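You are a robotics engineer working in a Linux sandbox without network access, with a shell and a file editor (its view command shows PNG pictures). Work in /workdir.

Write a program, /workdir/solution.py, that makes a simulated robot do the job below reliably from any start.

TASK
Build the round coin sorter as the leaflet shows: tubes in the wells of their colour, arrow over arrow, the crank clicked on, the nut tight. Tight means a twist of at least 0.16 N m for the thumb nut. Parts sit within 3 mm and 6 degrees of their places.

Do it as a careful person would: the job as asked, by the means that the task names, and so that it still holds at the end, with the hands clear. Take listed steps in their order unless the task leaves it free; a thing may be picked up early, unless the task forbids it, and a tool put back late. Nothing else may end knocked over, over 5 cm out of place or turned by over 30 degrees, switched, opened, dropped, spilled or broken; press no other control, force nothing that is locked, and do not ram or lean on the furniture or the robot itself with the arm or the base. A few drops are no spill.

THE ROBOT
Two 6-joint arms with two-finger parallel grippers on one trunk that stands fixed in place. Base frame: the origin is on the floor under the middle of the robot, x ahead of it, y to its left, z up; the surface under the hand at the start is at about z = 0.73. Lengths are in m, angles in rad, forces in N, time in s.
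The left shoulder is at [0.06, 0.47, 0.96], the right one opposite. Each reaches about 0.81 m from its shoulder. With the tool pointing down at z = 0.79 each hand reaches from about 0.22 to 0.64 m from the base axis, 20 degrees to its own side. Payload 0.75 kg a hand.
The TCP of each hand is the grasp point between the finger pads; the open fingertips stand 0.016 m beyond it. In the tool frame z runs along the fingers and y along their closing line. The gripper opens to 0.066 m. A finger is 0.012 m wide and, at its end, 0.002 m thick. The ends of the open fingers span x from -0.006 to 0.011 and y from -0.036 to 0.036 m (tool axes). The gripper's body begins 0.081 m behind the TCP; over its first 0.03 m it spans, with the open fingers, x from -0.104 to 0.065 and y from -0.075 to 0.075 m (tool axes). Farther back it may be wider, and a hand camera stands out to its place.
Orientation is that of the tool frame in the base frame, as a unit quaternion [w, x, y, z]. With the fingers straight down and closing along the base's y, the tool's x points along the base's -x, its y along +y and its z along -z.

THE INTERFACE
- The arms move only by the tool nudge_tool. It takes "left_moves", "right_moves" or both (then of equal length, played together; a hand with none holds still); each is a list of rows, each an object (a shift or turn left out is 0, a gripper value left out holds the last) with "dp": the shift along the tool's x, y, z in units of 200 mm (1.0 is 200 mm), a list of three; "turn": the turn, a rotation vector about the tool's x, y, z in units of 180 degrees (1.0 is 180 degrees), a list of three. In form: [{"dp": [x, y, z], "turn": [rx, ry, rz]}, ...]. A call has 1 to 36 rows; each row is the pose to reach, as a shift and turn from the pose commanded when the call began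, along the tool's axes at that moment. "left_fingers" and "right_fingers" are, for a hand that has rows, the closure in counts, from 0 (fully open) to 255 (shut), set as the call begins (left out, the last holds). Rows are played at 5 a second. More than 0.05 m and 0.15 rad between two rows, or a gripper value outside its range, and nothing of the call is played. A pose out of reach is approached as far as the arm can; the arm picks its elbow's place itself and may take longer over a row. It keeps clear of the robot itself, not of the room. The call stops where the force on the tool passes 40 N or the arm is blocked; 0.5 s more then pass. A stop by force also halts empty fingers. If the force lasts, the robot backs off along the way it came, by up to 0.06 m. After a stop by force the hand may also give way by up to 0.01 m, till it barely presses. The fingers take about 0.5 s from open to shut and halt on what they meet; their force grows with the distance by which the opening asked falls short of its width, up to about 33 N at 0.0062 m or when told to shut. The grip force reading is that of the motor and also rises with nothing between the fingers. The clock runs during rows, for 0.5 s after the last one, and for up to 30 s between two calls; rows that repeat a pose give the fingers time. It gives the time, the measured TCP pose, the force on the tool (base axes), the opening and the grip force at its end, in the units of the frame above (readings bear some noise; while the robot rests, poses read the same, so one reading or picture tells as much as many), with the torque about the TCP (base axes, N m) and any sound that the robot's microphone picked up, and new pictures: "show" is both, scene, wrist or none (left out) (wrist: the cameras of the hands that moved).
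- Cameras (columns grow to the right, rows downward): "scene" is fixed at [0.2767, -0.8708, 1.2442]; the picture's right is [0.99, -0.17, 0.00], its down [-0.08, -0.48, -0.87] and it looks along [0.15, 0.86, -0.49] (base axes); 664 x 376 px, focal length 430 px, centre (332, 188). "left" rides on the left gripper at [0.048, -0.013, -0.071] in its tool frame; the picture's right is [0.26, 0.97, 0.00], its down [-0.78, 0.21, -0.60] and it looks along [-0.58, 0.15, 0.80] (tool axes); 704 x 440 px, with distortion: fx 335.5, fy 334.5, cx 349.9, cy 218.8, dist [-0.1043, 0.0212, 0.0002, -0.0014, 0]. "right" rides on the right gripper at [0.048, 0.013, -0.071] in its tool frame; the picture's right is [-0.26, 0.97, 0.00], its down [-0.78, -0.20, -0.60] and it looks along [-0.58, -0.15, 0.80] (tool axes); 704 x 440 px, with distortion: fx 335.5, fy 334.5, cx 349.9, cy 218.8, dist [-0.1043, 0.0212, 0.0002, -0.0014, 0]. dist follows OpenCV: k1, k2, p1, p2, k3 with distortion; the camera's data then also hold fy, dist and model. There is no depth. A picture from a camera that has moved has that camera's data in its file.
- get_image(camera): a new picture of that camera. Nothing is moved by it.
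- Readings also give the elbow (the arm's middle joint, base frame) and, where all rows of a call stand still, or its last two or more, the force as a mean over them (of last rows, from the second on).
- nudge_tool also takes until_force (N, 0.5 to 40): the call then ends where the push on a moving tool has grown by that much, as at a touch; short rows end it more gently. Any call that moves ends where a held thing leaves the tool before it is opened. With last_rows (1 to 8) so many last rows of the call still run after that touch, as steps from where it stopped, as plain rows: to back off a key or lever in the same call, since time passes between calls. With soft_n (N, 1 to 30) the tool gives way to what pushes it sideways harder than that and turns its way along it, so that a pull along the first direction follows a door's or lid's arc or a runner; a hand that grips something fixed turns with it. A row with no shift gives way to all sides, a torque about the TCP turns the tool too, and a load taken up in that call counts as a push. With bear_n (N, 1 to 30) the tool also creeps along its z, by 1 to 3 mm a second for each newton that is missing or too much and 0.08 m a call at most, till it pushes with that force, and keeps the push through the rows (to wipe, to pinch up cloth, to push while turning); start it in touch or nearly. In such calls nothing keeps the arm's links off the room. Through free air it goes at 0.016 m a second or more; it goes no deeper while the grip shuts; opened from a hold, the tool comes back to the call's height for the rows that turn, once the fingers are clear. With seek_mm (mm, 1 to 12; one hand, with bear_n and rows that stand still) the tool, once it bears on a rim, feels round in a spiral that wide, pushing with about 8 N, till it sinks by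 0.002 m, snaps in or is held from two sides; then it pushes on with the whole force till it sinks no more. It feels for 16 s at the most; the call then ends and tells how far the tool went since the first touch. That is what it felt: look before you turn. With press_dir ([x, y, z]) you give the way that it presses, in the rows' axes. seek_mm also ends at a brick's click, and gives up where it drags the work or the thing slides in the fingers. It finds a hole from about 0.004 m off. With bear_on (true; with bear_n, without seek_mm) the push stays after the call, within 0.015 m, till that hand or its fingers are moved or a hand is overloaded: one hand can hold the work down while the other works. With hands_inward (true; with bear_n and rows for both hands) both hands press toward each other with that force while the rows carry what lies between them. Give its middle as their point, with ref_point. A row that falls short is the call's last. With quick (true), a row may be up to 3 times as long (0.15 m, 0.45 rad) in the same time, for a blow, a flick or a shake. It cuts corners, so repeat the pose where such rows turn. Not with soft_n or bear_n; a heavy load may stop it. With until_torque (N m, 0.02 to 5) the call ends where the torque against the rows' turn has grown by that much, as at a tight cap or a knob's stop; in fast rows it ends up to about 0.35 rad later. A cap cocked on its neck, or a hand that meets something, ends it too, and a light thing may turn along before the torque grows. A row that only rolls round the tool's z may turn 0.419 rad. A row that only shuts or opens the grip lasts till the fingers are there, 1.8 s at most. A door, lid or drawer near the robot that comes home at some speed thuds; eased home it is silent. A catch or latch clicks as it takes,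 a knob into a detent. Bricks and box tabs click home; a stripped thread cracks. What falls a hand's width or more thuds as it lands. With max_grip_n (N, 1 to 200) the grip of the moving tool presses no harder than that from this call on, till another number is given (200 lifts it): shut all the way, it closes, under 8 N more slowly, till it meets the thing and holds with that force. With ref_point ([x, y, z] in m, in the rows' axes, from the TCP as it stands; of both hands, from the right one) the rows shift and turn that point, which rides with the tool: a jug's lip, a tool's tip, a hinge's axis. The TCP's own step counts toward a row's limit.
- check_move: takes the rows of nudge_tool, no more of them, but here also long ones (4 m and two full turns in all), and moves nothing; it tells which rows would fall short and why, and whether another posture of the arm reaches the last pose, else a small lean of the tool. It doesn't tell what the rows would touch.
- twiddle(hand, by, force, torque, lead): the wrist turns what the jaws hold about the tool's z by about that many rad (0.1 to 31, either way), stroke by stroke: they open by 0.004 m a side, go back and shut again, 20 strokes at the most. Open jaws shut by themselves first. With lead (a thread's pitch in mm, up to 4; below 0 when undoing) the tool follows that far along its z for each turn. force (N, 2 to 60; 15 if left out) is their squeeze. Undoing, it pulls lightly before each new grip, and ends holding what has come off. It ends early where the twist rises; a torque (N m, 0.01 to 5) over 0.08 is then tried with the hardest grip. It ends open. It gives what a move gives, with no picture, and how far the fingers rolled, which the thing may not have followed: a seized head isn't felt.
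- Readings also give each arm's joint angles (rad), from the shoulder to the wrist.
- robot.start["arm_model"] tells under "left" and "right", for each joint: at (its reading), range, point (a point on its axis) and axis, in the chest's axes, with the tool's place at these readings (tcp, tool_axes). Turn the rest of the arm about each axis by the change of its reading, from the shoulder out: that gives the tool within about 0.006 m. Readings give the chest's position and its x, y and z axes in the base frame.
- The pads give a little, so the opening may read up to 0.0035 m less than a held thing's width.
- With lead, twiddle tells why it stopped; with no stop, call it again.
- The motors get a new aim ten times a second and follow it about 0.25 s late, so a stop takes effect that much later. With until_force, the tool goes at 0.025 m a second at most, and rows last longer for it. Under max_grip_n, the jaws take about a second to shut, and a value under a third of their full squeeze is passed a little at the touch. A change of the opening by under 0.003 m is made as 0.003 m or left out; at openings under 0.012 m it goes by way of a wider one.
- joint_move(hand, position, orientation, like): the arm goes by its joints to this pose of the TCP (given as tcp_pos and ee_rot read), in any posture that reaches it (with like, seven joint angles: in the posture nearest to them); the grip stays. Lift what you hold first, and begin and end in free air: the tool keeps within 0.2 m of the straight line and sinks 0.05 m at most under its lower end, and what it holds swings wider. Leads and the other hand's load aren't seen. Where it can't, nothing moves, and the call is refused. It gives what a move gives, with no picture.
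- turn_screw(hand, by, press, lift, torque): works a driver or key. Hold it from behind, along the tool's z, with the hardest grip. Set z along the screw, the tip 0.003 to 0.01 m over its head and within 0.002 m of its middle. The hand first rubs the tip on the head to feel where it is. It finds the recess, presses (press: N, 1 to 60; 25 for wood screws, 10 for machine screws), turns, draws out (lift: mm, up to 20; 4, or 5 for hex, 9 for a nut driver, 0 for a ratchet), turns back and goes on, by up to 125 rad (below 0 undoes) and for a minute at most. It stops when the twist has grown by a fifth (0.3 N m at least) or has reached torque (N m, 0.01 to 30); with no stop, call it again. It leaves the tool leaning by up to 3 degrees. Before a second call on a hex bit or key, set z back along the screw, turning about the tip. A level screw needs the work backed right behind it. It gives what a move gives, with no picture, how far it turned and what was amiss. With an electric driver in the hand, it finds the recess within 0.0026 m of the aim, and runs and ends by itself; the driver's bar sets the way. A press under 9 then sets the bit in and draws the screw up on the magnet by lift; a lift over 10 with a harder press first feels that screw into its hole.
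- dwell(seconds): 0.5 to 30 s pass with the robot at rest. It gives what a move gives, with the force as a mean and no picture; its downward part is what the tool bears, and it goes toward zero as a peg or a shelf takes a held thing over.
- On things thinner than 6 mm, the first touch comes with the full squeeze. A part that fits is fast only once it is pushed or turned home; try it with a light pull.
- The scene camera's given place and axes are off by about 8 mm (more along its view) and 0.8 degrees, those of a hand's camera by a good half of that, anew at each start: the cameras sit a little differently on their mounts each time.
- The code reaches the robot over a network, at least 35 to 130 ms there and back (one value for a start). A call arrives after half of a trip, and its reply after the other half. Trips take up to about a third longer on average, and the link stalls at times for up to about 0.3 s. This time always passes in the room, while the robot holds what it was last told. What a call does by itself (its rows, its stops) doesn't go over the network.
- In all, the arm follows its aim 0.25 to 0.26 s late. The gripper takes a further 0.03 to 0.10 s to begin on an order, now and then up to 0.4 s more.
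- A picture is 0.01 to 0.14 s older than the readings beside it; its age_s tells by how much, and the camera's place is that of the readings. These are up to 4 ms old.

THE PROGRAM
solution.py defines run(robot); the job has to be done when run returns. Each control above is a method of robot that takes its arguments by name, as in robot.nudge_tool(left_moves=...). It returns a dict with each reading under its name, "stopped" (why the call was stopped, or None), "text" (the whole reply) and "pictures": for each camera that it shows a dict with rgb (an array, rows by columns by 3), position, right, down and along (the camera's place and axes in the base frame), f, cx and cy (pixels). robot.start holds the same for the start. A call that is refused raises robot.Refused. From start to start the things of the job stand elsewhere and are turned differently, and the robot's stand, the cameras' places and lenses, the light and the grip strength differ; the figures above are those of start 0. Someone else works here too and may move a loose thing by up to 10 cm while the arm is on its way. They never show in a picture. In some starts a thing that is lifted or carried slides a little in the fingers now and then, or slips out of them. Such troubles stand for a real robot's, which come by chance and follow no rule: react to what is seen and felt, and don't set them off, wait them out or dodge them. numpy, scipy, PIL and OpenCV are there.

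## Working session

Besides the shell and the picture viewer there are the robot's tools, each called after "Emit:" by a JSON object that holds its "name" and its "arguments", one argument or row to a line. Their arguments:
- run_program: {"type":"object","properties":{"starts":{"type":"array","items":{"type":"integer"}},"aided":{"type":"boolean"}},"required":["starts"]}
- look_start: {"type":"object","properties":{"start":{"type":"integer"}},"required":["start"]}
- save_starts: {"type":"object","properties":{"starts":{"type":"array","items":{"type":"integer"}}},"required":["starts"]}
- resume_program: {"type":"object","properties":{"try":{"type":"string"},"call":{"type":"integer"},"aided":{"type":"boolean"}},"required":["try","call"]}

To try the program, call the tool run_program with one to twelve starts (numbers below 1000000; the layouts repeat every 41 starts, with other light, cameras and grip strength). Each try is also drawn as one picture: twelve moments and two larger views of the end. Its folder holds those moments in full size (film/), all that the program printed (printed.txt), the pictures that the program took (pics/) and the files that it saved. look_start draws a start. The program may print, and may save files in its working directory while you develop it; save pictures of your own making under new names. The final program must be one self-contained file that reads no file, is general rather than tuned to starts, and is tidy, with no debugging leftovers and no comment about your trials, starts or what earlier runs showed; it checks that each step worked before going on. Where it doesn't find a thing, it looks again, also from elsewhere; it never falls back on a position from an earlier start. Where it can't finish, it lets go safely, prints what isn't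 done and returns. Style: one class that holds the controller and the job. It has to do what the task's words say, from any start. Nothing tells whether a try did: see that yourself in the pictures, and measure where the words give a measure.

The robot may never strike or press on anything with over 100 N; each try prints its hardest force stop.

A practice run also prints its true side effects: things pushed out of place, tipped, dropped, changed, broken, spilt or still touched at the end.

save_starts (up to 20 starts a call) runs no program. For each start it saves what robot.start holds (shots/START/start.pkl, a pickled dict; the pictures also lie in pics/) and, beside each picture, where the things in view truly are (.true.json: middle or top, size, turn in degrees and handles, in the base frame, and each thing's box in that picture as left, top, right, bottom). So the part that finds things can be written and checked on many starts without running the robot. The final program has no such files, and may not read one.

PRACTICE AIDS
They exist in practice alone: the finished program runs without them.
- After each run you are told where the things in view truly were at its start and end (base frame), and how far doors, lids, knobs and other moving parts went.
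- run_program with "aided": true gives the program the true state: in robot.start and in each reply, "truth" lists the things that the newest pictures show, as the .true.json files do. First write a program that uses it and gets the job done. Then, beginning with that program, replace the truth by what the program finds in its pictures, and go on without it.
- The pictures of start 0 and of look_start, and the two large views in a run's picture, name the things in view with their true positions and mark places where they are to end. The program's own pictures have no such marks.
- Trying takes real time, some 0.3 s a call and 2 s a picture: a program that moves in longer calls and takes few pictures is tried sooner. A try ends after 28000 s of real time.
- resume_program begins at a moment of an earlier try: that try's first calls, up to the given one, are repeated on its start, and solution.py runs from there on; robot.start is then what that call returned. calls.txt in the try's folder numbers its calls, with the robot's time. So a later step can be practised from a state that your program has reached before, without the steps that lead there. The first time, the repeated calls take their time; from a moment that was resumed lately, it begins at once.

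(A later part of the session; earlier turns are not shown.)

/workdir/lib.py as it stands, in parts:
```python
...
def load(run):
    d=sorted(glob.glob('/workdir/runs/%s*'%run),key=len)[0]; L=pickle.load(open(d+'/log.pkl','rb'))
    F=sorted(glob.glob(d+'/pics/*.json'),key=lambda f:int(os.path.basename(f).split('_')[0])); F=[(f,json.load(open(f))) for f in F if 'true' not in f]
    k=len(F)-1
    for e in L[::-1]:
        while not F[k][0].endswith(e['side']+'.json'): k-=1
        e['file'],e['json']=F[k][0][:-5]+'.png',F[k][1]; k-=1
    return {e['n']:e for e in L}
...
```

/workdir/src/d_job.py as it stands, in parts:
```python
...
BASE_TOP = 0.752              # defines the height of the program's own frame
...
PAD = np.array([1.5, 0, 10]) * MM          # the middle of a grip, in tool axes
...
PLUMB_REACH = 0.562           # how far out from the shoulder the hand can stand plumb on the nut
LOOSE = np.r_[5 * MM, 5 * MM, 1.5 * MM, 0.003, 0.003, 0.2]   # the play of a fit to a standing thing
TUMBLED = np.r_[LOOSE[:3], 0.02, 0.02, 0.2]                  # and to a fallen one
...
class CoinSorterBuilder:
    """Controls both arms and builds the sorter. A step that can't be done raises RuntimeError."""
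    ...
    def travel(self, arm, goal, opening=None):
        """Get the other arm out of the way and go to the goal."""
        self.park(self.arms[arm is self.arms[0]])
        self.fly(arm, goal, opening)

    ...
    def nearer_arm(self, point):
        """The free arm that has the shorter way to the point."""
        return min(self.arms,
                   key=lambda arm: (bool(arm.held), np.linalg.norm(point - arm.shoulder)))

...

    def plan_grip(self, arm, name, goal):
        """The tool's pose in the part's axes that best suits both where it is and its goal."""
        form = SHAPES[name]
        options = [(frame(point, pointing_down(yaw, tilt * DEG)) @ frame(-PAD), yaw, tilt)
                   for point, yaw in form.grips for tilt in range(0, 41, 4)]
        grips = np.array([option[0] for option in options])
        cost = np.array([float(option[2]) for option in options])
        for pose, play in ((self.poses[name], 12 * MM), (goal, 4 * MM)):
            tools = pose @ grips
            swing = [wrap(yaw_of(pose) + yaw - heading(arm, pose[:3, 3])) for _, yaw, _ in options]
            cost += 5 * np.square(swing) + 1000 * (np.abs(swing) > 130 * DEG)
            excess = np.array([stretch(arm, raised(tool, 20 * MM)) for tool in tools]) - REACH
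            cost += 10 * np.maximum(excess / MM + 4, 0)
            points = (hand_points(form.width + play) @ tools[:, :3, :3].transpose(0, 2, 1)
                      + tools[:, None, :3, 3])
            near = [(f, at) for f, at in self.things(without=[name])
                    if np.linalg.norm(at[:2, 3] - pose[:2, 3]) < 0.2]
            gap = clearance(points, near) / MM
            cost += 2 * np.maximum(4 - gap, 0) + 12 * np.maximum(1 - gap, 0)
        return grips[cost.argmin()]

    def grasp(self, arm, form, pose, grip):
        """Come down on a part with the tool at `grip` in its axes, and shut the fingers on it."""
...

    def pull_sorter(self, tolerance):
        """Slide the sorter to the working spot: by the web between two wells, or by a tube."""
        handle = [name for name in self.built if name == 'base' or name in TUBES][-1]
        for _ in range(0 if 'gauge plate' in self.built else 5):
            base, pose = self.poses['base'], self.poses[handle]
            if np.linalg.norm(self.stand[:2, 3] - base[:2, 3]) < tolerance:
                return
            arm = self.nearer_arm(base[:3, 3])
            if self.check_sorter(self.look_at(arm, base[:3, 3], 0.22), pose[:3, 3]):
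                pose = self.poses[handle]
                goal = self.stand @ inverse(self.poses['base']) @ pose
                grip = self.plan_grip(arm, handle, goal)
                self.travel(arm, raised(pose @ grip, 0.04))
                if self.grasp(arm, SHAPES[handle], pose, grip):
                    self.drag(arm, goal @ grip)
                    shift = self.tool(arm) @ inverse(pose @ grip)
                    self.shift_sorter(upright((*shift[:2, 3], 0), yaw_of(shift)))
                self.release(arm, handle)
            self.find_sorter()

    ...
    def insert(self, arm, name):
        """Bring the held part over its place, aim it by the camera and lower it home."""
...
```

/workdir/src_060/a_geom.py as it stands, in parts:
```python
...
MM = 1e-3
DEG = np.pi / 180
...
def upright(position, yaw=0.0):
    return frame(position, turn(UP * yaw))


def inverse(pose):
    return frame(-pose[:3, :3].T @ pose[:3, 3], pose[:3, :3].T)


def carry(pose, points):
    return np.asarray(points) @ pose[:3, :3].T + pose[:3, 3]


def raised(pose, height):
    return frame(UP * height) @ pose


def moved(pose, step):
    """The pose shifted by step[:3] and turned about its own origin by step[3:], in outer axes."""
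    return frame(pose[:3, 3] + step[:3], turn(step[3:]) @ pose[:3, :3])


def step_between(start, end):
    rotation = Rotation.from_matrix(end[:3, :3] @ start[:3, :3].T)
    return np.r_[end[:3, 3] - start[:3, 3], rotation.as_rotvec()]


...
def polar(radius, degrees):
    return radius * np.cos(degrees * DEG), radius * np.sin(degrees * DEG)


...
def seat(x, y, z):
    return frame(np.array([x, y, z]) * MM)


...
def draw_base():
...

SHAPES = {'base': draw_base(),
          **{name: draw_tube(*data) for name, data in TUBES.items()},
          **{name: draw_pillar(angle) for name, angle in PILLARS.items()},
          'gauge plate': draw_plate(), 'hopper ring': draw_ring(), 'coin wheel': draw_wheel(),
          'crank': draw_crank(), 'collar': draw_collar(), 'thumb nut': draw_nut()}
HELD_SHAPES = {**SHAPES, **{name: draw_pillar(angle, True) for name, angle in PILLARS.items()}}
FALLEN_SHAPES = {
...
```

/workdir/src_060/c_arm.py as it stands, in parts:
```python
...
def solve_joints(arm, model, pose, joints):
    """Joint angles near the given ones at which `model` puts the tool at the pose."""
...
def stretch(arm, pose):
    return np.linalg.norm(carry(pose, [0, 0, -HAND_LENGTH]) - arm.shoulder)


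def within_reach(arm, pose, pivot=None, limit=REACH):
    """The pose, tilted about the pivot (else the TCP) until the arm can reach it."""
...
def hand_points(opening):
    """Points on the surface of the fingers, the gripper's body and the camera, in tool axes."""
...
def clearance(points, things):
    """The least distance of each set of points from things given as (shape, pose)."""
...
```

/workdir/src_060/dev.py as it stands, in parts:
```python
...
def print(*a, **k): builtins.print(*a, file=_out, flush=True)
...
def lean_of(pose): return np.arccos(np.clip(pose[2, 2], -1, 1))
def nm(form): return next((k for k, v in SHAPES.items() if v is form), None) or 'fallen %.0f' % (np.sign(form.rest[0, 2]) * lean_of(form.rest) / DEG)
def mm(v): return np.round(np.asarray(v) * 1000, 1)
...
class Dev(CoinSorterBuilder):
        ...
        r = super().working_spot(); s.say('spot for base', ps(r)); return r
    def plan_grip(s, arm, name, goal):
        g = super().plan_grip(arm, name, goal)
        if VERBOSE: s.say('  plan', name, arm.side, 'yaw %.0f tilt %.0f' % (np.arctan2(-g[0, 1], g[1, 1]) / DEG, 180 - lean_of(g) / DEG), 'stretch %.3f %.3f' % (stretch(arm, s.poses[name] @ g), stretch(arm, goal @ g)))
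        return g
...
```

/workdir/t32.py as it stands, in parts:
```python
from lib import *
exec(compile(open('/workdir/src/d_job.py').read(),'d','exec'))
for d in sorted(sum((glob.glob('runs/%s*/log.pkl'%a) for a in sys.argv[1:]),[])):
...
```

View /workdir/v/m.png

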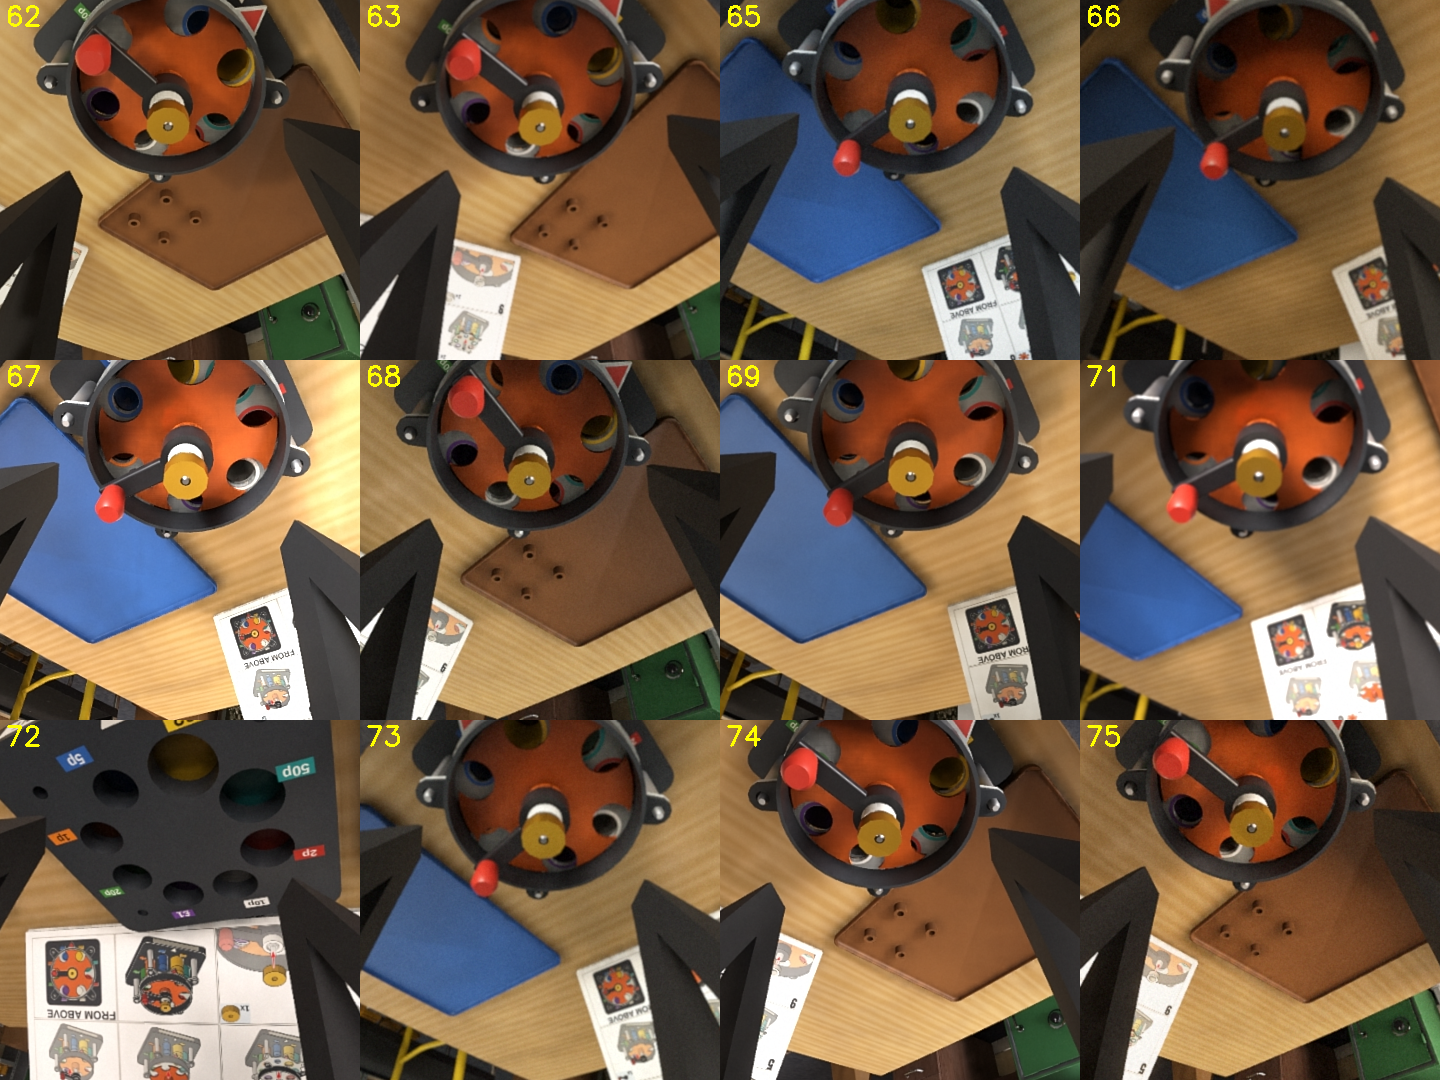

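```bash
cd /workdir && ls runs/060_start72/film; grep -n "def draw_base" -A32 src/a_geom.py; ls runs/061_start72/*.pkl; python3 - <<'E'
import json
for n in ('064_right','079_right','083_left'):
    d=json.load(open('/workdir/runs/060_start72/pics/%s.json'%n)); print(n,{k:d[k] for k in ('position','along')})
E
python3 mk.py "b.built=['base']; b.poses['base']=upright((0.660,0.047,BASE_TOP),2*DEG)
for a in b.arms: b.relax(a)
b.pull_sorter(12*MM)" 2 runs/061_start72/ck_end.pkl 63
```

```text
00_0s.png
01_16s.png
02_32s.png
03_38s.png
04_55s.png
05_70s.png
06_82s.png
07_97s.png
08_110s.png
09_118s.png
10_136s.png
11_148s.png
147:def draw_base():
148-    edges = [arc(x, y, 0, coin + 3.65) for x, y, coin in WELLS]
149-    edges += [arc(*polar(88, a), 0, 4.3) for a in CORNERS]
150-    label = np.array([(4.55, 9.07), (-4.55, 9.07), (-4.55, -9.07), (4.55, -9.07)])
151-    edges += [outline(label + (1.5 * x, 1.5 * y), 0, 2.2) for x, y, _ in WELLS]
152-    edges += [outline([(-93.35, 0), (-79.9, -8.3), (-79.9, 8.3)], 0, 1.8),
153-              outline([(90, 90), (-95, 90), (-95, -90), (90, -90)], 0, 6)]
154-    webs = [(np.array([*polar(48, a), -2]) * MM, (a + flip) * DEG)
155-            for a in (0, 225, 270, 315) for flip in (0, 180)]
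156-    solids = [cylinder(0, 0, 82, -22, 0, [(x, y, coin + 3.65) for x, y, coin in WELLS])]
157-    solids += [cylinder(*polar(88, a), 28, -22, 0) for a in CORNERS]
158-    return shape(edges, solids, (72, 74, 78),
159-                 [arc(0, 0, 0, 20), [(*polar(73, a), 0, 0, 0, 0) for a in CORNERS]], 360,
160-                 grips=webs, width=14 * MM, slack=5 * MM, seat=seat(0, 0, 0))
161-
162-
163-def draw_tube(angle, coin, colour):
164-    inner, outer = coin / 2 + 0.1, coin / 2 + 3.1
165-    return shape([arc(0, 0, 75, inner), arc(0, 0, 75, outer), arc(0, 0, 3, outer)],
166-                 [cylinder(0, 0, outer, 3, 75, [(0, 0, inner)], True)], colour,
167-                 [arc(0, 0, 75, inner + 1.5)[::3]], 0, grips=axial_grips(66), width=2 * outer * MM,
168-                 slack=6 * MM, seat=seat(*polar(52, angle), -16.7), entry=12 * MM)
169-
170-
171-def draw_pillar(angle, held=False):
172-    """A held pillar shows its lower peg, and its head counts double: only that shows a slide."""
173-    edges = [arc(0, 0, 14, 7), arc(0, 0, 78, 7), arc(0, 0, 92, 2.4)]
174-    if held:
175-        edges += [*edges[1:], arc(0, 0, 78, 4), arc(0, 0, 78, 4), arc(0, 0, 4, 4)]
176-    solids = [cylinder(0, 0, 4, 4, 14, (), held), cylinder(0, 0, 7, 14, 78, (), True),
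177-              cylinder(0, 0, 4, 78, 90, (), True)]
178-    return shape(edges, solids, (190, 170, 160), [[(0, 0, z) for z in range(35, 90, 8)]], 0,
179-                 grips=axial_grips(66), width=14 * MM, seat=seat(*polar(88, angle), -14),
runs/061_start72/ck_end.pkl
runs/061_start72/log.pkl
runs/061_start72/start.pkl
064_right {'position': [0.4577, -0.0793, 0.9236], 'along': [0.6552, 0.3795, -0.6532]}
079_right {'position': [0.4194, -0.0936, 1.0288], 'along': [0.606, 0.334, -0.7219]}
083_left {'position': [0.5154, 0.1069, 0.9109], 'along': [0.7667, -0.3612, -0.5306]}
```

Emit:
{"name": "resume_program", "arguments": {
  "try": "060_start72",
  "call": 64,
  "aided": false
}}

```text
start 72: the program ran to its end; ended at 144 s after 9 calls; force stops 0; side effects: none; picture: runs/062_start72/film.png
truly, at the start (base frame, m): round coin sorter base middle [0.574, -0.01, 0.741], turned -90.0 degrees; five pence tube middle [0.5, 0.328, 0.771], turned -90.0 degrees; one penny tube middle [0.42, 0.394, 0.771], turned -90.0 degrees; twenty pence tube middle [0.5, 0.196, 0.771], turned -90.0 degrees; one pound tube middle [0.42, 0.262, 0.771], turned -90.0 degrees; ten pence tube middle [0.5, 0.394, 0.771], turned -90.0 degrees; two pence tube middle [0.42, 0.328, 0.771], turned -90.0 degrees; fifty pence tube middle [0.42, 0.196, 0.771], turned -90.0 degrees; two pound tube middle [0.5, 0.262, 0.771], turned -90.0 degrees; pillar middle [0.605, 0.25, 0.78], turned -90.0 degrees; pillar middle [0.67, 0.25, 0.78], turned -90.0 degrees; pillar middle [0.605, 0.19, 0.78], turned -90.0 degrees; pillar middle [0.67, 0.19, 0.78], turned -90.0 degrees; gauge plate middle [0.608, -0.246, 0.766], turned -90.0 degrees; hopper ring middle [0.434, -0.347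, 0.746], turned -90.0 degrees; coin wheel middle [0.64, 0.357, 0.747], turned -90.0 degrees
truly, at the end (base frame, m): round coin sorter base middle [0.655, 0.044, 0.741], turned -88.0 degrees; five pence tube middle [0.5, 0.328, 0.771], turned -90.0 degrees; one penny tube middle [0.42, 0.394, 0.771], turned -90.0 degrees; twenty pence tube middle [0.5, 0.196, 0.771], turned -90.0 degrees; one pound tube middle [0.42, 0.262, 0.771], turned -90.0 degrees; ten pence tube middle [0.5, 0.394, 0.771], turned -90.0 degrees; two pence tube middle [0.42, 0.328, 0.771], turned -90.0 degrees; fifty pence tube middle [0.42, 0.196, 0.771], turned -90.0 degrees; two pound tube middle [0.5, 0.262, 0.771], turned -90.0 degrees; pillar middle [0.605, 0.25, 0.78], turned -90.0 degrees; pillar middle [0.67, 0.25, 0.78], turned -90.0 degrees; pillar middle [0.605, 0.19, 0.78], turned -90.0 degrees; pillar middle [0.67, 0.19, 0.78], turned -90.0 degrees; gauge plate middle [0.608, -0.246, 0.766], turned -90.0 degrees; hopper ring middle [0.434, -0.347, 0.746], turned -90.0 degrees; coin wheel middle [0.64, 0.357, 0.747], turned -90.0 degrees
FAILED RuntimeError('the left arm was stopped on its way')
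real 15 s built 1
```

```bash
cd /workdir && cp final_060.py solution.py; cat runs/062*/log.txt | cut -c1-250
```

```text
resumed runs/061_start72/ck_end.pkl
[66 130]       mv l 14 dq [  383  1225 -1323    -9  -271   -22] miss [ 3.5 -8.4  5.9 -5.9 -7.4 -7.6] xyz [-0.  -1.6  3.8] F [-22.8, 18.2, -0.7]
[67 130]   sorter n593 s0.92 d[-2.7  2.  -0.3] r[ 0.1 -0.  -0.3] 
[67 130]   plan base left yaw -45 tilt 40 stretch 0.648 0.494
   ~~ 69 left hand out of reach, approached as far as the arm can: row 4 (row 4: joint 2 at its end (1 is at the shoulder); short by 0.003 m and 0.105 rad)
[70 140]       mv l 6 dq [  -52   764  -411  3048  -107 -3069] miss [  -3.  -498.5  417.5 -637.4 -797.6 2864.3] xyz [ 35.  -28.1  25.8] F [0.5, -0.6, -1.8]
   ~~ 71 left hand out of reach, approached as far as the arm can: row 10 (row 10: joint 2 at its end (1 is at the shoulder); short by 0.005 m and 0.122 rad)
[72 144]       mv l 31 dq [    3   404  -226 -2497 -1258   293] miss [ -43.4 -403.8  208.  2343.3 1429.8  -26.9] xyz [ 41.4 -31.   50.8] F [-7.2, 6.1, 0.1]
Traceback (most recent call last):
  File "solution.py", line 1729, in run
    try: script(b)
         ~~~~~~^^^
  File "solution.py", line 1737, in script
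    b.pull_sorter(12*MM)
    ~~~~~~~~~~~~~^^^^^^^
  File "solution.py", line 1303, in pull_sorter
    self.travel(arm, raised(pose @ grip, 0.04))
    ~~~~~~~~~~~^^^^^^^^^^^^^^^^^^^^^^^^^^^^^^^^
  File "solution.py", line 855, in travel
    self.fly(arm, goal, opening)
    ~~~~~~~~^^^^^^^^^^^^^^^^^^^^
  File "solution.py", line 844, in fly
    raise RuntimeError(f'the {arm.side} arm was stopped on its way')
RuntimeError: the left arm was stopped on its way
[72 144] == checkpoint end
```

```bash
cd /workdir && sed -n 95,146p src/a_geom.py && python3 - <<'E'
import re
p='/workdir/src/a_geom.py'; s=open(p).read()
s=s.replace('''def draw_base():
''','''def draw_base(webs, width):
    """The base is gripped by a web between two wells, at one of the given angles."""
''')
s=s.replace('''    webs = [(np.array([*polar(48, a), -2]) * MM, (a + flip) * DEG)
            for a in (0, 225, 270, 315) for flip in (0, 180)]
''','''    grips = [(np.array([*polar(48, a), -2]) * MM, (a + flip) * DEG)
             for a in webs for flip in (0, 180)]
''')
s=s.replace("grips=webs, width=14 * MM, slack=5 * MM, seat=seat(0, 0, 0))","grips=grips, width=width * MM, slack=5 * MM, seat=seat(0, 0, 0))")
s=s.replace("SHAPES = {'base': draw_base(),","SHAPES = {'base': draw_base((0, 225, 270, 315), 14),")
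s=s.replace("HELD_SHAPES = {","DISTANT_BASE = draw_base((135, 180, 225), 14)   # with the webs that face the robot\nHELD_SHAPES = {")
open(p,'w').write(s)
p='/workdir/src/d_job.py'; s=open(p).read()
s=s.replace('''    def plan_grip(self, arm, name, goal):
        """The tool's pose in the part's axes that best suits both where it is and its goal."""
        form = SHAPES[name]
''','''    def plan_grip(self, arm, name, goal, form=None):
        """The tool's pose in the part's axes that best suits both where it is and its goal."""
        form = form or SHAPES[name]
''')
open(p,'w').write(s)
p='/workdir/src/dev.py'; s=open(p).read()
s=s.replace('''    def plan_grip(s, arm, name, goal):
        g = super().plan_grip(arm, name, goal)''','''    def plan_grip(s, arm, name, goal, *a):
        g = super().plan_grip(arm, name, goal, *a)''').replace("or 'fallen %.0f'","or (form is DISTANT_BASE and 'far base') or 'fallen %.0f'")
open(p,'w').write(s)
E
cat src/a_geom.py src/b_vision.py src/c_arm.py src/d_job.py > /tmp/cand.py
cat > t80.py <<'E'
import sys,pickle,numpy as np,types
sys.path.insert(0,'/tmp'); import cand as S
from cand import *
class U(pickle.Unpickler):
    def find_class(s,m,n):
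        try: return super().find_class(m,n)
        except Exception: return getattr(S,n)
st=U(open('runs/061_start72/ck_end.pkl','rb')).load()
b=CoinSorterBuilder.__new__(CoinSorterBuilder); vars(b).update(st)
print([a.shoulder for a in b.arms])
for x,y,yaw in [(.575,.05,0),(.58,.0,-15),(.58,.1,0),(.6,.05,0),(.62,.05,0),(.64,.05,0),(.66,.047,2),(.68,.0,0),(.68,.02,-15),(.66,-.05,0),(.66,-.05,15),(.62,-.05,0),(.66,.12,-10)]:
    pose=upright((x,y,BASE_TOP),yaw*DEG); b.poses['base']=pose; arm=b.nearer_arm(pose[:3,3]); out=''
    for form in (SHAPES['base'],DISTANT_BASE):
        g=b.plan_grip(arm,'base',b.stand,form); t=pose@g; p=carry(g,PAD)
        hi=within_reach(arm,raised(t,.11)); j=solve_joints(arm,true_forward,hi,np.array([arm.joints[0]*0+(.6 if arm.side=='left' else .6)*0+arm.joints[0],.9,.6,0,.8,0]))
        gaps=[clearance(carry(g,hand_points(o*MM))[None],[(form,np.eye(4))])[0]/MM for o in range(4,30)]
        op=4+int(np.argmax(np.array(gaps)>0)) if max(gaps)>0 else -1
        out+=' | web %4.0f yaw %4.0f tilt %2.0f stretch %.3f opening %d gap26 %.1f q5 %.2f'%(np.arctan2(p[1],p[0])/DEG%360,np.arctan2(-g[0,1],g[1,1])/DEG,180-np.arccos(g[2,2])/DEG,stretch(arm,t),op,gaps[22],j[4])
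    print(x,y,yaw,arm.side[0],out)
E
python3 t80.py
```

```text
    return np.vstack([line(a, b, spacing) for a, b in zip(points, points[1:] + points[:1])])


def cylinder(x, y, radius, low, high, holes=(), outlined=False):
    """An upright solid with round holes; `outlined` if its two sides show as edges."""
    return Record(centre=np.array([x, y]) * MM, radius=radius * MM, low=low * MM, high=high * MM,
                  holes=np.reshape(holes, (-1, 3)) * MM, outlined=outlined)


def shape(edges, solids, colour, painted, period, slack=16 * MM, fallen=(0, 0), **handling):
    """A part: its edges, the upright cylinders it is made of, and points that show its colour.

    `period` is the turn after which it looks the same (0 for a round part). A fallen part lies
    rolled about its own y axis and then pitched, by the degrees in `fallen`.
    """
    edges = np.vstack(edges) * [MM, MM, MM, 1, 1, 1]
    axes = turn([fallen[1] * DEG, 0, 0]) @ turn([0, fallen[0] * DEG, 0])
    return Record(edges=edges, solids=solids, colour=np.array(colour, float),
                  painted=np.vstack(painted)[:, :3] * MM, period=period * DEG,
                  height=max(s.high for s in solids), slack=slack,
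                  rest=on_floor(edges, axes) if any(fallen) else np.eye(4), **handling)


def on_floor(edges, axes):
    """The pose in which a part with these edges, turned to these axes, touches the height 0."""
    return frame(-UP * (edges[:, :3] @ axes[2]).min(), axes)


def standing(form, pose):
    return upright(pose[:3, 3], yaw_of(pose) if form.period else 0)


def seat(x, y, z):
    return frame(np.array([x, y, z]) * MM)


def axial_grips(height, yaws=range(-180, 180, 10)):
    """Ways to take a round part: the point between the pads, and the hand's heading."""
    return [(np.array([0, 0, height]) * MM, yaw * DEG) for yaw in yaws]


# name: direction of its well on the base, the coin's diameter, colour; in the leaflet's order
TUBES = {
    'purple tube': (-22.5, 23.43, (135, 70, 170)), 'green tube': (292.5, 21.4, (85, 155, 60)),
    'orange tube': (247.5, 20.3, (235, 125, 40)), 'blue tube': (202.5, 18.0, (55, 105, 190)),
    'yellow tube': (157.5, 28.4, (235, 195, 35)), 'teal tube': (112.5, 27.3, (50, 155, 145)),
    'red tube': (67.5, 25.9, (200, 55, 45)), 'white tube': (22.5, 24.5, (215, 210, 205))}
PILLARS = {'first pillar': -45, 'second pillar': 45, 'third pillar': 225, 'fourth pillar': 135}
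WELLS = [(*polar(52, angle), coin / 2) for angle, coin, _ in TUBES.values()]
CORNERS = (45, 135, 225, 315)


[array([ 0.06, -0.47,  0.96]), array([0.06, 0.47, 0.96])]
0.575 0.05 0 l  | web  315 yaw  -45 tilt 40 stretch 0.581 opening -1 gap26 -0.8 q5 0.68 | web  135 yaw  -45 tilt 12 stretch 0.575 opening 10 gap26 4.4 q5 1.25
0.58 0.0 -15 r  | web  225 yaw   45 tilt 24 stretch 0.573 opening 27 gap26 -0.2 q5 1.06 | web  225 yaw   45 tilt 24 stretch 0.573 opening 27 gap26 -0.2 q5 1.06
0.58 0.1 0 l  | web  315 yaw  -45 tilt 32 stretch 0.578 opening 22 gap26 1.1 q5 0.85 | web  135 yaw  -45 tilt  4 stretch 0.578 opening 10 gap26 5.0 q5 1.40
0.6 0.05 0 l  | web  315 yaw  -45 tilt 40 stretch 0.601 opening -1 gap26 -0.8 q5 0.58 | web  135 yaw  -45 tilt 16 stretch 0.581 opening 10 gap26 4.2 q5 1.17
0.62 0.05 0 l  | web  315 yaw  -45 tilt 40 stretch 0.617 opening -1 gap26 -0.8 q5 0.45 | web  135 yaw  -45 tilt 24 stretch 0.570 opening 13 gap26 3.0 q5 0.98
0.64 0.05 0 l  | web  315 yaw  -45 tilt 40 stretch 0.633 opening -1 gap26 -0.8 q5 0.28 | web  135 yaw  -45 tilt 36 stretch 0.550 opening 14 gap26 1.0 q5 0.64
0.66 0.047 2 l  | web  315 yaw  -45 tilt 40 stretch 0.651 opening -1 gap26 -0.8 q5 0.09 | web  135 yaw  -45 tilt 32 stretch 0.579 opening 14 gap26 1.2 q5 0.86
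0.68 0.0 0 r  | web  225 yaw   45 tilt 40 stretch 0.600 opening -1 gap26 -0.8 q5 0.65 | web  225 yaw   45 tilt 40 stretch 0.600 opening -1 gap26 -0.8 q5 0.65
0.68 0.02 -15 l  | web    0 yaw   -0 tilt 40 stretch 0.688 opening 29 gap26 -0.4 q5 -1.42 | web  180 yaw   -0 tilt 40 stretch 0.602 opening -1 gap26 -0.8 q5 0.68
0.66 -0.05 0 r  | web  225 yaw   45 tilt 32 stretch 0.578 opening 28 gap26 -0.4 q5 0.91 | web  225 yaw   45 tilt 32 stretch 0.578 opening 28 gap26 -0.4 q5 0.91
0.66 -0.05 15 r  | web  225 yaw   45 tilt 40 stretch 0.575 opening -1 gap26 -0.8 q5 0.84 | web  180 yaw   -0 tilt 36 stretch 0.577 opening 28 gap26 -0.3 q5 0.87
0.62 -0.05 0 r  | web  225 yaw   45 tilt 24 stretch 0.570 opening 27 gap26 -0.2 q5 1.04 | web  225 yaw   45 tilt 24 stretch 0.570 opening 27 gap26 -0.2 q5 1.04
0.66 0.12 -10 l  | web    0 yaw   -0 tilt 40 stretch 0.617 opening 29 gap26 -0.4 q5 0.53 | web  180 yaw   -0 tilt 24 stretch 0.573 opening 27 gap26 -0.2 q5 1.04
```

```bash
cd /workdir && for f in runs/0[3-6]*/log.txt; do grep -h -E "plan base|grasp base" $f | awk '{printf "%s ", $0} END {if (NR) print ""}' | sed 's/\[[0-9]* [0-9]*\]//g; s/  */ /g' | cut -c1-200; done | sort | uniq | sort -k8n | awk 'NF' | tail -70; echo; grep -h "grasp base" runs/*/log.txt | awk '{print $5, int($6)}' | sort | uniq -c
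```

```text
 plan base left yaw -45 tilt 20 stretch 0.575 0.540 grasp base True 13.2 14.0 
 plan base left yaw -45 tilt 20 stretch 0.575 0.540 grasp base True 13.5 14.0 
 plan base left yaw -45 tilt 20 stretch 0.575 0.540 grasp base True 14.0 14.0 
 plan base left yaw -45 tilt 20 stretch 0.576 0.540 grasp base True 13.7 14.0 
 plan base left yaw -45 tilt 20 stretch 0.580 0.526 grasp base True 13.7 14.0 
 plan base left yaw -45 tilt 20 stretch 0.581 0.526 grasp base True 13.4 14.0 
 plan base left yaw -45 tilt 20 stretch 0.581 0.527 grasp base True 14.2 14.0 
 plan base left yaw -45 tilt 20 stretch 0.582 0.527 grasp base True 13.3 14.0 
 plan base left yaw -45 tilt 24 stretch 0.571 0.514 grasp base True 13.6 14.0 
 plan base left yaw -45 tilt 24 stretch 0.571 0.514 grasp base True 14.4 14.0 
 plan base left yaw -45 tilt 24 stretch 0.572 0.514 grasp base True 13.8 14.0 
 plan base left yaw -45 tilt 24 stretch 0.572 0.516 grasp base True 13.2 14.0 
 plan base left yaw -45 tilt 24 stretch 0.576 0.505 grasp base True 13.5 14.0 
 plan base left yaw -45 tilt 24 stretch 0.576 0.505 grasp base True 13.6 14.0 
 plan base left yaw -45 tilt 24 stretch 0.576 0.505 grasp base True 13.9 14.0 
 plan base left yaw -45 tilt 24 stretch 0.577 0.505 grasp base True 13.6 14.0 
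 plan base left yaw -45 tilt 28 stretch 0.573 0.494 grasp base True 14.0 14.0 
 plan base left yaw -45 tilt 28 stretch 0.573 0.495 grasp base True 13.6 14.0 
 plan base left yaw -45 tilt 28 stretch 0.573 0.495 grasp base True 13.8 14.0 
 plan base left yaw -45 tilt 28 stretch 0.574 0.495 grasp base False 0.0 14.0 plan base left yaw -45 tilt 4 stretch 0.570 0.577 grasp base True 12.6 14.0 
 plan base left yaw -45 tilt 28 stretch 0.574 0.495 grasp base True 13.6 14.0 
 plan base left yaw -45 tilt 40 stretch 0.648 0.494 
 plan base left yaw -45 tilt 8 stretch 0.552 0.582 grasp base True 12.6 14.0 plan base left yaw -45 tilt 8 stretch 0.574 0.582 grasp base True 12.6 14.0 
 plan base left yaw -45 tilt 8 stretch 0.571 0.570 grasp base True 14.3 14.0 
 plan base left yaw -45 tilt 8 stretch 0.573 0.570 grasp base True 12.6 14.0 
 plan base left yaw -90 tilt 4 stretch 0.582 0.579 grasp base True 15.3 14.0 
 plan base left yaw -90 tilt 4 stretch 0.582 0.580 grasp base True 15.2 14.0 
 plan base right yaw 45 tilt 0 stretch 0.467 0.490 grasp base True 17.4 14.0 
 plan base right yaw 45 tilt 0 stretch 0.471 0.492 grasp base True 17.2 14.0 
 plan base right yaw 45 tilt 0 stretch 0.477 0.488 grasp base True 16.2 14.0 
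 plan base right yaw 45 tilt 0 stretch 0.479 0.490 grasp base True 15.7 14.0 
 plan base right yaw 45 tilt 0 stretch 0.480 0.491 grasp base True 16.6 14.0 
 plan base right yaw 45 tilt 0 stretch 0.482 0.493 grasp base True 15.8 14.0 
 plan base right yaw 45 tilt 0 stretch 0.532 0.520 grasp base True 15.8 14.0 
 plan base right yaw 45 tilt 0 stretch 0.532 0.520 grasp base True 16.3 14.0 
 plan base right yaw 45 tilt 0 stretch 0.532 0.520 grasp base True 17.4 14.0 
 plan base right yaw 45 tilt 0 stretch 0.533 0.521 grasp base True 15.9 14.0 
 plan base right yaw 45 tilt 0 stretch 0.539 0.510 grasp base False 26.0 14.0 plan base right yaw 45 tilt 0 stretch 0.539 0.510 grasp base True 17.5 14.0 
 plan base right yaw 45 tilt 0 stretch 0.539 0.510 grasp base True 16.1 14.0 
 plan base right yaw 45 tilt 0 stretch 0.540 0.510 grasp base True 17.2 14.0 
 plan base right yaw 45 tilt 0 stretch 0.540 0.512 grasp base True 17.2 14.0 
 plan base right yaw 45 tilt 0 stretch 0.541 0.530 grasp base True 16.5 14.0 
 plan base right yaw 45 tilt 0 stretch 0.542 0.530 grasp base True 16.0 14.0 
 plan base right yaw 45 tilt 0 stretch 0.542 0.530 grasp base True 16.3 14.0 
 plan base right yaw 45 tilt 0 stretch 0.550 0.516 grasp base True 16.0 14.0 
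 plan base right yaw 45 tilt 0 stretch 0.550 0.516 grasp base True 16.5 14.0 
 plan base right yaw 45 tilt 0 stretch 0.550 0.516 grasp base True 16.6 14.0 
 plan base right yaw 45 tilt 0 stretch 0.550 0.516 grasp base True 17.5 14.0 
 plan base right yaw 45 tilt 0 stretch 0.551 0.528 grasp base True 16.5 14.0 
 plan base right yaw 45 tilt 0 stretch 0.552 0.528 grasp base True 16.7 14.0 
 plan base right yaw 45 tilt 0 stretch 0.552 0.528 grasp base True 17.1 14.0 
 plan base right yaw 45 tilt 0 stretch 0.552 0.529 grasp base True 17.4 14.0 
 plan base right yaw 45 tilt 0 stretch 0.566 0.566 grasp base True 15.7 14.0 
 plan base right yaw 45 tilt 0 stretch 0.566 0.566 grasp base True 16.8 14.0 
 plan base right yaw 45 tilt 0 stretch 0.566 0.567 grasp base True 17.9 14.0 
 plan base right yaw 45 tilt 0 stretch 0.566 0.568 grasp base True 16.8 14.0 
 plan base right yaw 45 tilt 0 stretch 0.572 0.562 grasp base True 17.7 14.0 
 plan base right yaw 45 tilt 0 stretch 0.573 0.561 grasp base True 16.0 14.0 
 plan base right yaw 45 tilt 0 stretch 0.573 0.561 grasp base True 17.2 14.0 
 plan base right yaw 45 tilt 0 stretch 0.577 0.572 grasp base True 16.1 14.0 
 plan base right yaw 45 tilt 0 stretch 0.577 0.572 grasp base True 16.3 14.0 
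 plan base right yaw 45 tilt 0 stretch 0.577 0.572 grasp base True 16.6 14.0 
 plan base right yaw 45 tilt 0 stretch 0.579 0.576 grasp base False 26.0 14.0 plan base left yaw -45 tilt 24 stretch 0.573 0.526 grasp base True 13.7 14.0 
 plan base right yaw 45 tilt 0 stretch 0.579 0.576 grasp base True 17.0 14.0 
 plan base right yaw 45 tilt 0 stretch 0.579 0.576 grasp base True 17.4 14.0 plan base left yaw -45 tilt 12 stretch 0.555 0.568 grasp base True 13.9 14.0 
 plan base right yaw 45 tilt 0 stretch 0.580 0.577 grasp base True 16.8 14.0 
 plan base right yaw 45 tilt 0 stretch 0.582 0.579 grasp base True 17.0 14.0 
 plan base right yaw 45 tilt 20 stretch 0.577 0.539 grasp base True 16.8 14.0 
 plan base right yaw 45 tilt 4 stretch 0.568 0.565 grasp base True 17.1 14.0 
 plan base right yaw 45 tilt 4 stretch 0.568 0.566 grasp base True 16.1 14.0 plan base right yaw 45 tilt 8 stretch 0.568 0.551 grasp base True 17.0 14.0 

      1 False 0
      3 False 17
      2 False 25
      4 False 26
      8 True 12
     40 True 13
      7 True 14
     10 True 15
     31 True 16
     29 True 17
      1 True 18
```

```bash
cd /workdir && python3 - <<'E'
p='/workdir/src/a_geom.py'; s=open(p).read()
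s=s.replace("DISTANT_BASE = draw_base((135, 180, 225), 14)   # with the webs that face the robot\n","DISTANT_BASE = draw_base((135, 180), 10)   # with the narrow webs, which face the robot\n")
open(p,'w').write(s)
p='/workdir/src/d_job.py'; s=open(p).read()
s=s.replace('''    def pull_sorter(self, tolerance):
''','''    def plan_pull(self, arm, handle, goal):
        """The shape and grip to slide the sorter by: a narrow web only if the wide are far out."""
        forms = [SHAPES[handle], DISTANT_BASE] if handle == 'base' else [SHAPES[handle]]
        grips = np.array([self.plan_grip(arm, handle, goal, form) for form in forms])
        distances = np.linalg.norm((self.poses[handle] @ grips)[:, :3, 3] - arm.shoulder, axis=1)
        best = np.maximum(distances, EASY_REACH).argmin()
        return forms[best], grips[best]

    def pull_sorter(self, tolerance):
''')
s=s.replace('''                grip = self.plan_grip(arm, handle, goal)
                self.travel(arm, raised(pose @ grip, 0.04))
                if self.grasp(arm, SHAPES[handle], pose, grip):
''','''                form, grip = self.plan_pull(arm, handle, goal)
                self.travel(arm, raised(pose @ grip, 0.04))
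                if self.grasp(arm, form, pose, grip):
''')
s=s.replace('''LOOSE = np.r_[5 * MM''','''EASY_REACH = 0.705            # and how far it gets on the table with a tilt of 30 degrees
LOOSE = np.r_[5 * MM''',1)
open(p,'w').write(s)
E
cat src/a_geom.py src/b_vision.py src/c_arm.py src/d_job.py > /tmp/cand.py; diff final_060.py /tmp/cand.py
cat > t81.py <<'E'
exec(open('t80.py').read().split("print([a.shoulder")[0])
for x,y,yaw in [(.5,.06,-10),(.53,.06,0),(.55,.05,0),(.56,.06,0),(.575,.05,0),(.58,.0,-15),(.58,.1,0),(.6,.05,0),(.62,.05,0),(.64,.05,0),(.66,.047,2),(.68,.0,0),(.68,.02,-15),(.66,-.05,0),(.66,-.05,15),(.62,-.05,0),(.66,.12,-10)]:
    pose=upright((x,y,BASE_TOP),yaw*DEG); b.poses['base']=pose; arm=b.nearer_arm(pose[:3,3])
    form,g=b.plan_pull(arm,'base',b.stand); t=pose@g; p=carry(g,PAD)
    print(x,y,yaw,arm.side[0],form is DISTANT_BASE,'web %4.0f yaw %4.0f tilt %2.0f stretch %.3f'%(np.arctan2(p[1],p[0])/DEG%360,np.arctan2(-g[0,1],g[1,1])/DEG,180-np.arccos(g[2,2])/DEG,stretch(arm,t)))
E
python3 t81.py
python3 mk.py "b.built=['base']; b.poses['base']=upright((0.660,0.047,BASE_TOP),2*DEG)
for a in b.arms: b.relax(a)
b.pull_sorter(12*MM)" 2 runs/061_start72/ck_end.pkl 63
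```

```text
147c147,148
< def draw_base():
---
> def draw_base(webs, width):
>     """The base is gripped by a web between two wells, at one of the given angles."""
154,155c155,156
<     webs = [(np.array([*polar(48, a), -2]) * MM, (a + flip) * DEG)
<             for a in (0, 225, 270, 315) for flip in (0, 180)]
---
>     grips = [(np.array([*polar(48, a), -2]) * MM, (a + flip) * DEG)
>              for a in webs for flip in (0, 180)]
160c161
<                  grips=webs, width=14 * MM, slack=5 * MM, seat=seat(0, 0, 0))
---
>                  grips=grips, width=width * MM, slack=5 * MM, seat=seat(0, 0, 0))
277c278
< SHAPES = {'base': draw_base(),
---
> SHAPES = {'base': draw_base((0, 225, 270, 315), 14),
281a283
> DISTANT_BASE = draw_base((135, 180), 10)   # with the narrow webs, which face the robot
696a699
> EASY_REACH = 0.705            # and how far it gets on the table with a tilt of 30 degrees
1129c1132
<     def plan_grip(self, arm, name, goal):
---
>     def plan_grip(self, arm, name, goal, form=None):
1131c1134
<         form = SHAPES[name]
---
>         form = form or SHAPES[name]
1290a1294,1301
>     def plan_pull(self, arm, handle, goal):
>         """The shape and grip to slide the sorter by: a narrow web only if the wide are far out."""
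>         forms = [SHAPES[handle], DISTANT_BASE] if handle == 'base' else [SHAPES[handle]]
>         grips = np.array([self.plan_grip(arm, handle, goal, form) for form in forms])
>         distances = np.linalg.norm((self.poses[handle] @ grips)[:, :3, 3] - arm.shoulder, axis=1)
>         best = np.maximum(distances, EASY_REACH).argmin()
>         return forms[best], grips[best]
> 
1302c1313
<                 grip = self.plan_grip(arm, handle, goal)
---
>                 form, grip = self.plan_pull(arm, handle, goal)
1304c1315
<                 if self.grasp(arm, SHAPES[handle], pose, grip):
---
>                 if self.grasp(arm, form, pose, grip):
0.5 0.06 -10 l False web  315 yaw  -45 tilt 20 stretch 0.580
0.53 0.06 0 l False web  315 yaw  -45 tilt 28 stretch 0.575
0.55 0.05 0 l True web  135 yaw  -45 tilt  8 stretch 0.570
0.56 0.06 0 l True web  135 yaw  -45 tilt  8 stretch 0.571
0.575 0.05 0 l True web  135 yaw  -45 tilt 12 stretch 0.575
0.58 0.0 -15 r False web  225 yaw   45 tilt 24 stretch 0.573
0.58 0.1 0 l True web  135 yaw  -45 tilt  4 stretch 0.578
0.6 0.05 0 l True web  135 yaw  -45 tilt 16 stretch 0.581
0.62 0.05 0 l True web  135 yaw  -45 tilt 24 stretch 0.570
0.64 0.05 0 l True web  135 yaw  -45 tilt 36 stretch 0.550
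0.66 0.047 2 l True web  135 yaw  -45 tilt 32 stretch 0.579
0.68 0.0 0 r False web  225 yaw   45 tilt 40 stretch 0.600
0.68 0.02 -15 l True web  180 yaw   -0 tilt 40 stretch 0.602
0.66 -0.05 0 r False web  225 yaw   45 tilt 32 stretch 0.578
0.66 -0.05 15 r True web  180 yaw   -0 tilt 36 stretch 0.577
0.62 -0.05 0 r False web  225 yaw   45 tilt 24 stretch 0.570
0.66 0.12 -10 l True web  180 yaw   -0 tilt 24 stretch 0.573
```

Emit:
{"name": "resume_program", "arguments": {
  "try": "060_start72",
  "call": 64,
  "aided": false
}}

```text
start 72: the program ran to its end; ended at 160 s after 22 calls; force stops 0; side effects: none; picture: runs/063_start72/film.png
truly, at the start (base frame, m): round coin sorter base middle [0.574, -0.01, 0.741], turned -90.0 degrees; five pence tube middle [0.5, 0.328, 0.771], turned -90.0 degrees; one penny tube middle [0.42, 0.394, 0.771], turned -90.0 degrees; twenty pence tube middle [0.5, 0.196, 0.771], turned -90.0 degrees; one pound tube middle [0.42, 0.262, 0.771], turned -90.0 degrees; ten pence tube middle [0.5, 0.394, 0.771], turned -90.0 degrees; two pence tube middle [0.42, 0.328, 0.771], turned -90.0 degrees; fifty pence tube middle [0.42, 0.196, 0.771], turned -90.0 degrees; two pound tube middle [0.5, 0.262, 0.771], turned -90.0 degrees; pillar middle [0.605, 0.25, 0.78], turned -90.0 degrees; pillar middle [0.67, 0.25, 0.78], turned -90.0 degrees; pillar middle [0.605, 0.19, 0.78], turned -90.0 degrees; pillar middle [0.67, 0.19, 0.78], turned -90.0 degrees; gauge plate middle [0.608, -0.246, 0.766], turned -90.0 degrees; hopper ring middle [0.434, -0.347, 0.746], turned -90.0 degrees; coin wheel middle [0.64, 0.357, 0.747], turned -90.0 degrees
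truly, at the end (base frame, m): round coin sorter base middle [0.454, 0.05, 0.741], turned -87.0 degrees; five pence tube middle [0.499, 0.33, 0.771], turned -90.0 degrees; one penny tube middle [0.418, 0.396, 0.771], turned -90.0 degrees; twenty pence tube middle [0.499, 0.198, 0.771], turned -90.0 degrees; one pound tube middle [0.419, 0.263, 0.771], turned -90.0 degrees; ten pence tube middle [0.498, 0.396, 0.771], turned -90.0 degrees; two pence tube middle [0.419, 0.329, 0.771], turned -90.0 degrees; fifty pence tube middle [0.419, 0.197, 0.771], turned -90.0 degrees; two pound tube middle [0.499, 0.264, 0.771], turned -90.0 degrees; pillar middle [0.604, 0.253, 0.78], turned -90.0 degrees; pillar middle [0.669, 0.253, 0.78], turned -90.0 degrees; pillar middle [0.604, 0.193, 0.78], turned -90.0 degrees; pillar middle [0.669, 0.193, 0.78], turned -90.0 degrees; gauge plate middle [0.608, -0.246, 0.766], turned -90.0 degrees; hopper ring middle [0.434, -0.347, 0.746], turned -90.0 degrees; coin wheel middle [0.638, 0.36, 0.747], turned -90.0 degrees
real 34 s built 1
```

```bash
cd /workdir && cp final_060.py solution.py; cat runs/063*/log.txt | cut -c1-250
```

```text
resumed runs/061_start72/ck_end.pkl
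[66 130]       mv l 14 dq [  383  1225 -1323    -9  -271   -22] miss [ 3.6 -4.7 -2.1 -9.7  2.7 -4.8] xyz [-0.  -0.7  3.6] F [-22.9, 18.1, -0.7]
[67 130]   sorter n592 s0.92 d[-2.7  2.  -0.2] r[ 0.1 -0.  -0.3] 
[67 130]   plan base left yaw -45 tilt 40 stretch 0.648 0.494
[67 130]   plan base left yaw -45 tilt 32 stretch 0.576 0.421
[68 132]       mv l 5 dq [ -70   74  130  165 -380  298] miss [ 1.3 -0.1 -4.4 -4.3  3.9 -4.1] xyz [ 0.1 -0.6  1.3] F [3.6, -4.2, 4.4]
[69 133]       mv l 2 dq [ -1  39   4  11 -41  13] miss [ 0.3 -5.9  7.3 -5.   0.5 -1.6] xyz [-0.6  0.9  1. ] F [-0.7, -1.3, 4.2]
[69 133]    settle 0 [-0.6  1.   1. ] [ 0.3 -0.  -0. ]
[70 135]       mv lower 5 [-2.4  1.6  2.3] [ 0.3  0.4 -0.2] off [ -2.   -9.8  -6.2   5.2 -15.7   2.9] [-21.5, 13.3, 6.8]
[71 136]       mv lower 2 [ 1.5 -0.1  3.6] [-0.4 -0.8  0.1] off [-2.4 -6.5 -9.7 10.1 -3.   6.9] [-6.4, 3.9, 3.9]
[72 137]       mv lower 2 [ 1.9 -1.   2.3] [-0.8 -0.9  0.1] off [ -1.5  -3.2 -10.3   4.2   4.7   2.7] [1.7, -1.6, 4.8]
[73 138]       mv lower 2 [-0.9  0.2 -2.6] [-0.4 -0.   0.1] off [ -1.3  -4.5 -11.1   1.3   0.2   2.9] [-19.0, 11.8, 5.8]
[73 138]    lower (0.015,) [-0.9  0.2 -2.6] [-0.4 -0.   0.1] off [ -1.3  -4.5 -11.1   1.3   0.2   2.9] [-19.0, 11.8, 5.8] 0.0224
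[73 138]    settle 0 [-0.9  0.2 -2.6] [-0.4 -0.   0.1]
[74 139]   grasp far base True 8.5 10.0
[75 142]       mv l 7 dq [  48 -166  342    6 -178  -13] miss [-22.7   0.5  -1.8  -2.4  -8.7 -14.3] xyz [10.5 11.   1.2] F [26.8, -11.9, -11.8]
[76 145]       mv l 10 dq [ 109 -122  256  -65 -129 -107] miss [-32.    2.8  -7.6 -24.   -5.2 -32.7] xyz [15.8 14.   1.3] F [21.4, -7.4, -10.5]
[77 148]       mv l 10 dq [ 112  -99  211 -112 -102 -159] miss [-29.8   1.7  -5.6  -9.   -3.8 -24.3] xyz [13.7 10.5  1.2] F [20.5, -10.3, -11.1]
[78 150]       mv l 8 dq [ 101  -80  173 -274  -76 -310] miss [-26.7   1.4  -6.2 -27.8  -2.1 -45.7] xyz [12.6  7.8  1.5] F [16.6, -11.7, -13.5]
[79 152]       mv l 2 dq [21 -4 12 43 -2 66] miss [-19.7   0.4  -4.2 -38.6  -3.6 -58.5] xyz [9.8 5.6 1.6] F [12.9, -7.7, -13.7]
[83 157]       mv l 4 dq [  0 -86   4 111  79 113] miss [-1.  -4.7 -0.4 45.1  5.6 44.7] xyz [-1.  -0.6  1.8] F [-2.5, 2.3, -1.9]
[84 160]       mv l 8 dq [  54  -37 -737  135 1333  153] miss [  1.5  -4.5   7.7  -1.7 -11.1  -0.4] xyz [ 0.  -0.6 -0.1] F [-12.3, 16.6, -6.3]
[85 160]   FIND sorter 13.3 [457.1  52.9 752. ] y2.8 l0.0 n603 s0.16 d[1.2 0.8 0.7] r[-0.  -0.   1.3]
[85 160] == checkpoint end
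```

```bash
cd /workdir && python3 - <<'E'
p='/workdir/src/d_job.py'; s=open(p).read()
old='''                pose = self.poses[handle]
                goal = self.stand @ inverse(self.poses['base']) @ pose
'''
new='''                base, pose = self.poses['base'], self.poses[handle]
                # A long way goes in stages: the tilt that reaches far out doesn't suit near by.
                way = step_between(base, self.stand)
                stages = int(np.linalg.norm(way[:3]) / 0.15) + 1
                goal = moved(base, way / stages) @ inverse(base) @ pose
'''
assert old in s
s=s.replace(old,new)
open(p,'w').write(s)
E
grep -n "def moved" -A4 src/a_geom.py; grep -n "def step_between" -A5 src/a_geom.py
python3 mk.py "b.built=['base']; b.poses['base']=upright((0.660,0.047,BASE_TOP),2*DEG)
for a in b.arms: b.relax(a)
b.pull_sorter(12*MM)" 2 runs/061_start72/ck_end.pkl 63
```

```text
50:def moved(pose, step):
51-    """The pose shifted by step[:3] and turned about its own origin by step[3:], in outer axes."""
52-    return frame(pose[:3, 3] + step[:3], turn(step[3:]) @ pose[:3, :3])
53-
54-
55:def step_between(start, end):
56-    rotation = Rotation.from_matrix(end[:3, :3] @ start[:3, :3].T)
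57-    return np.r_[end[:3, 3] - start[:3, 3], rotation.as_rotvec()]
58-
59-
60-def yaw_of(pose):
```

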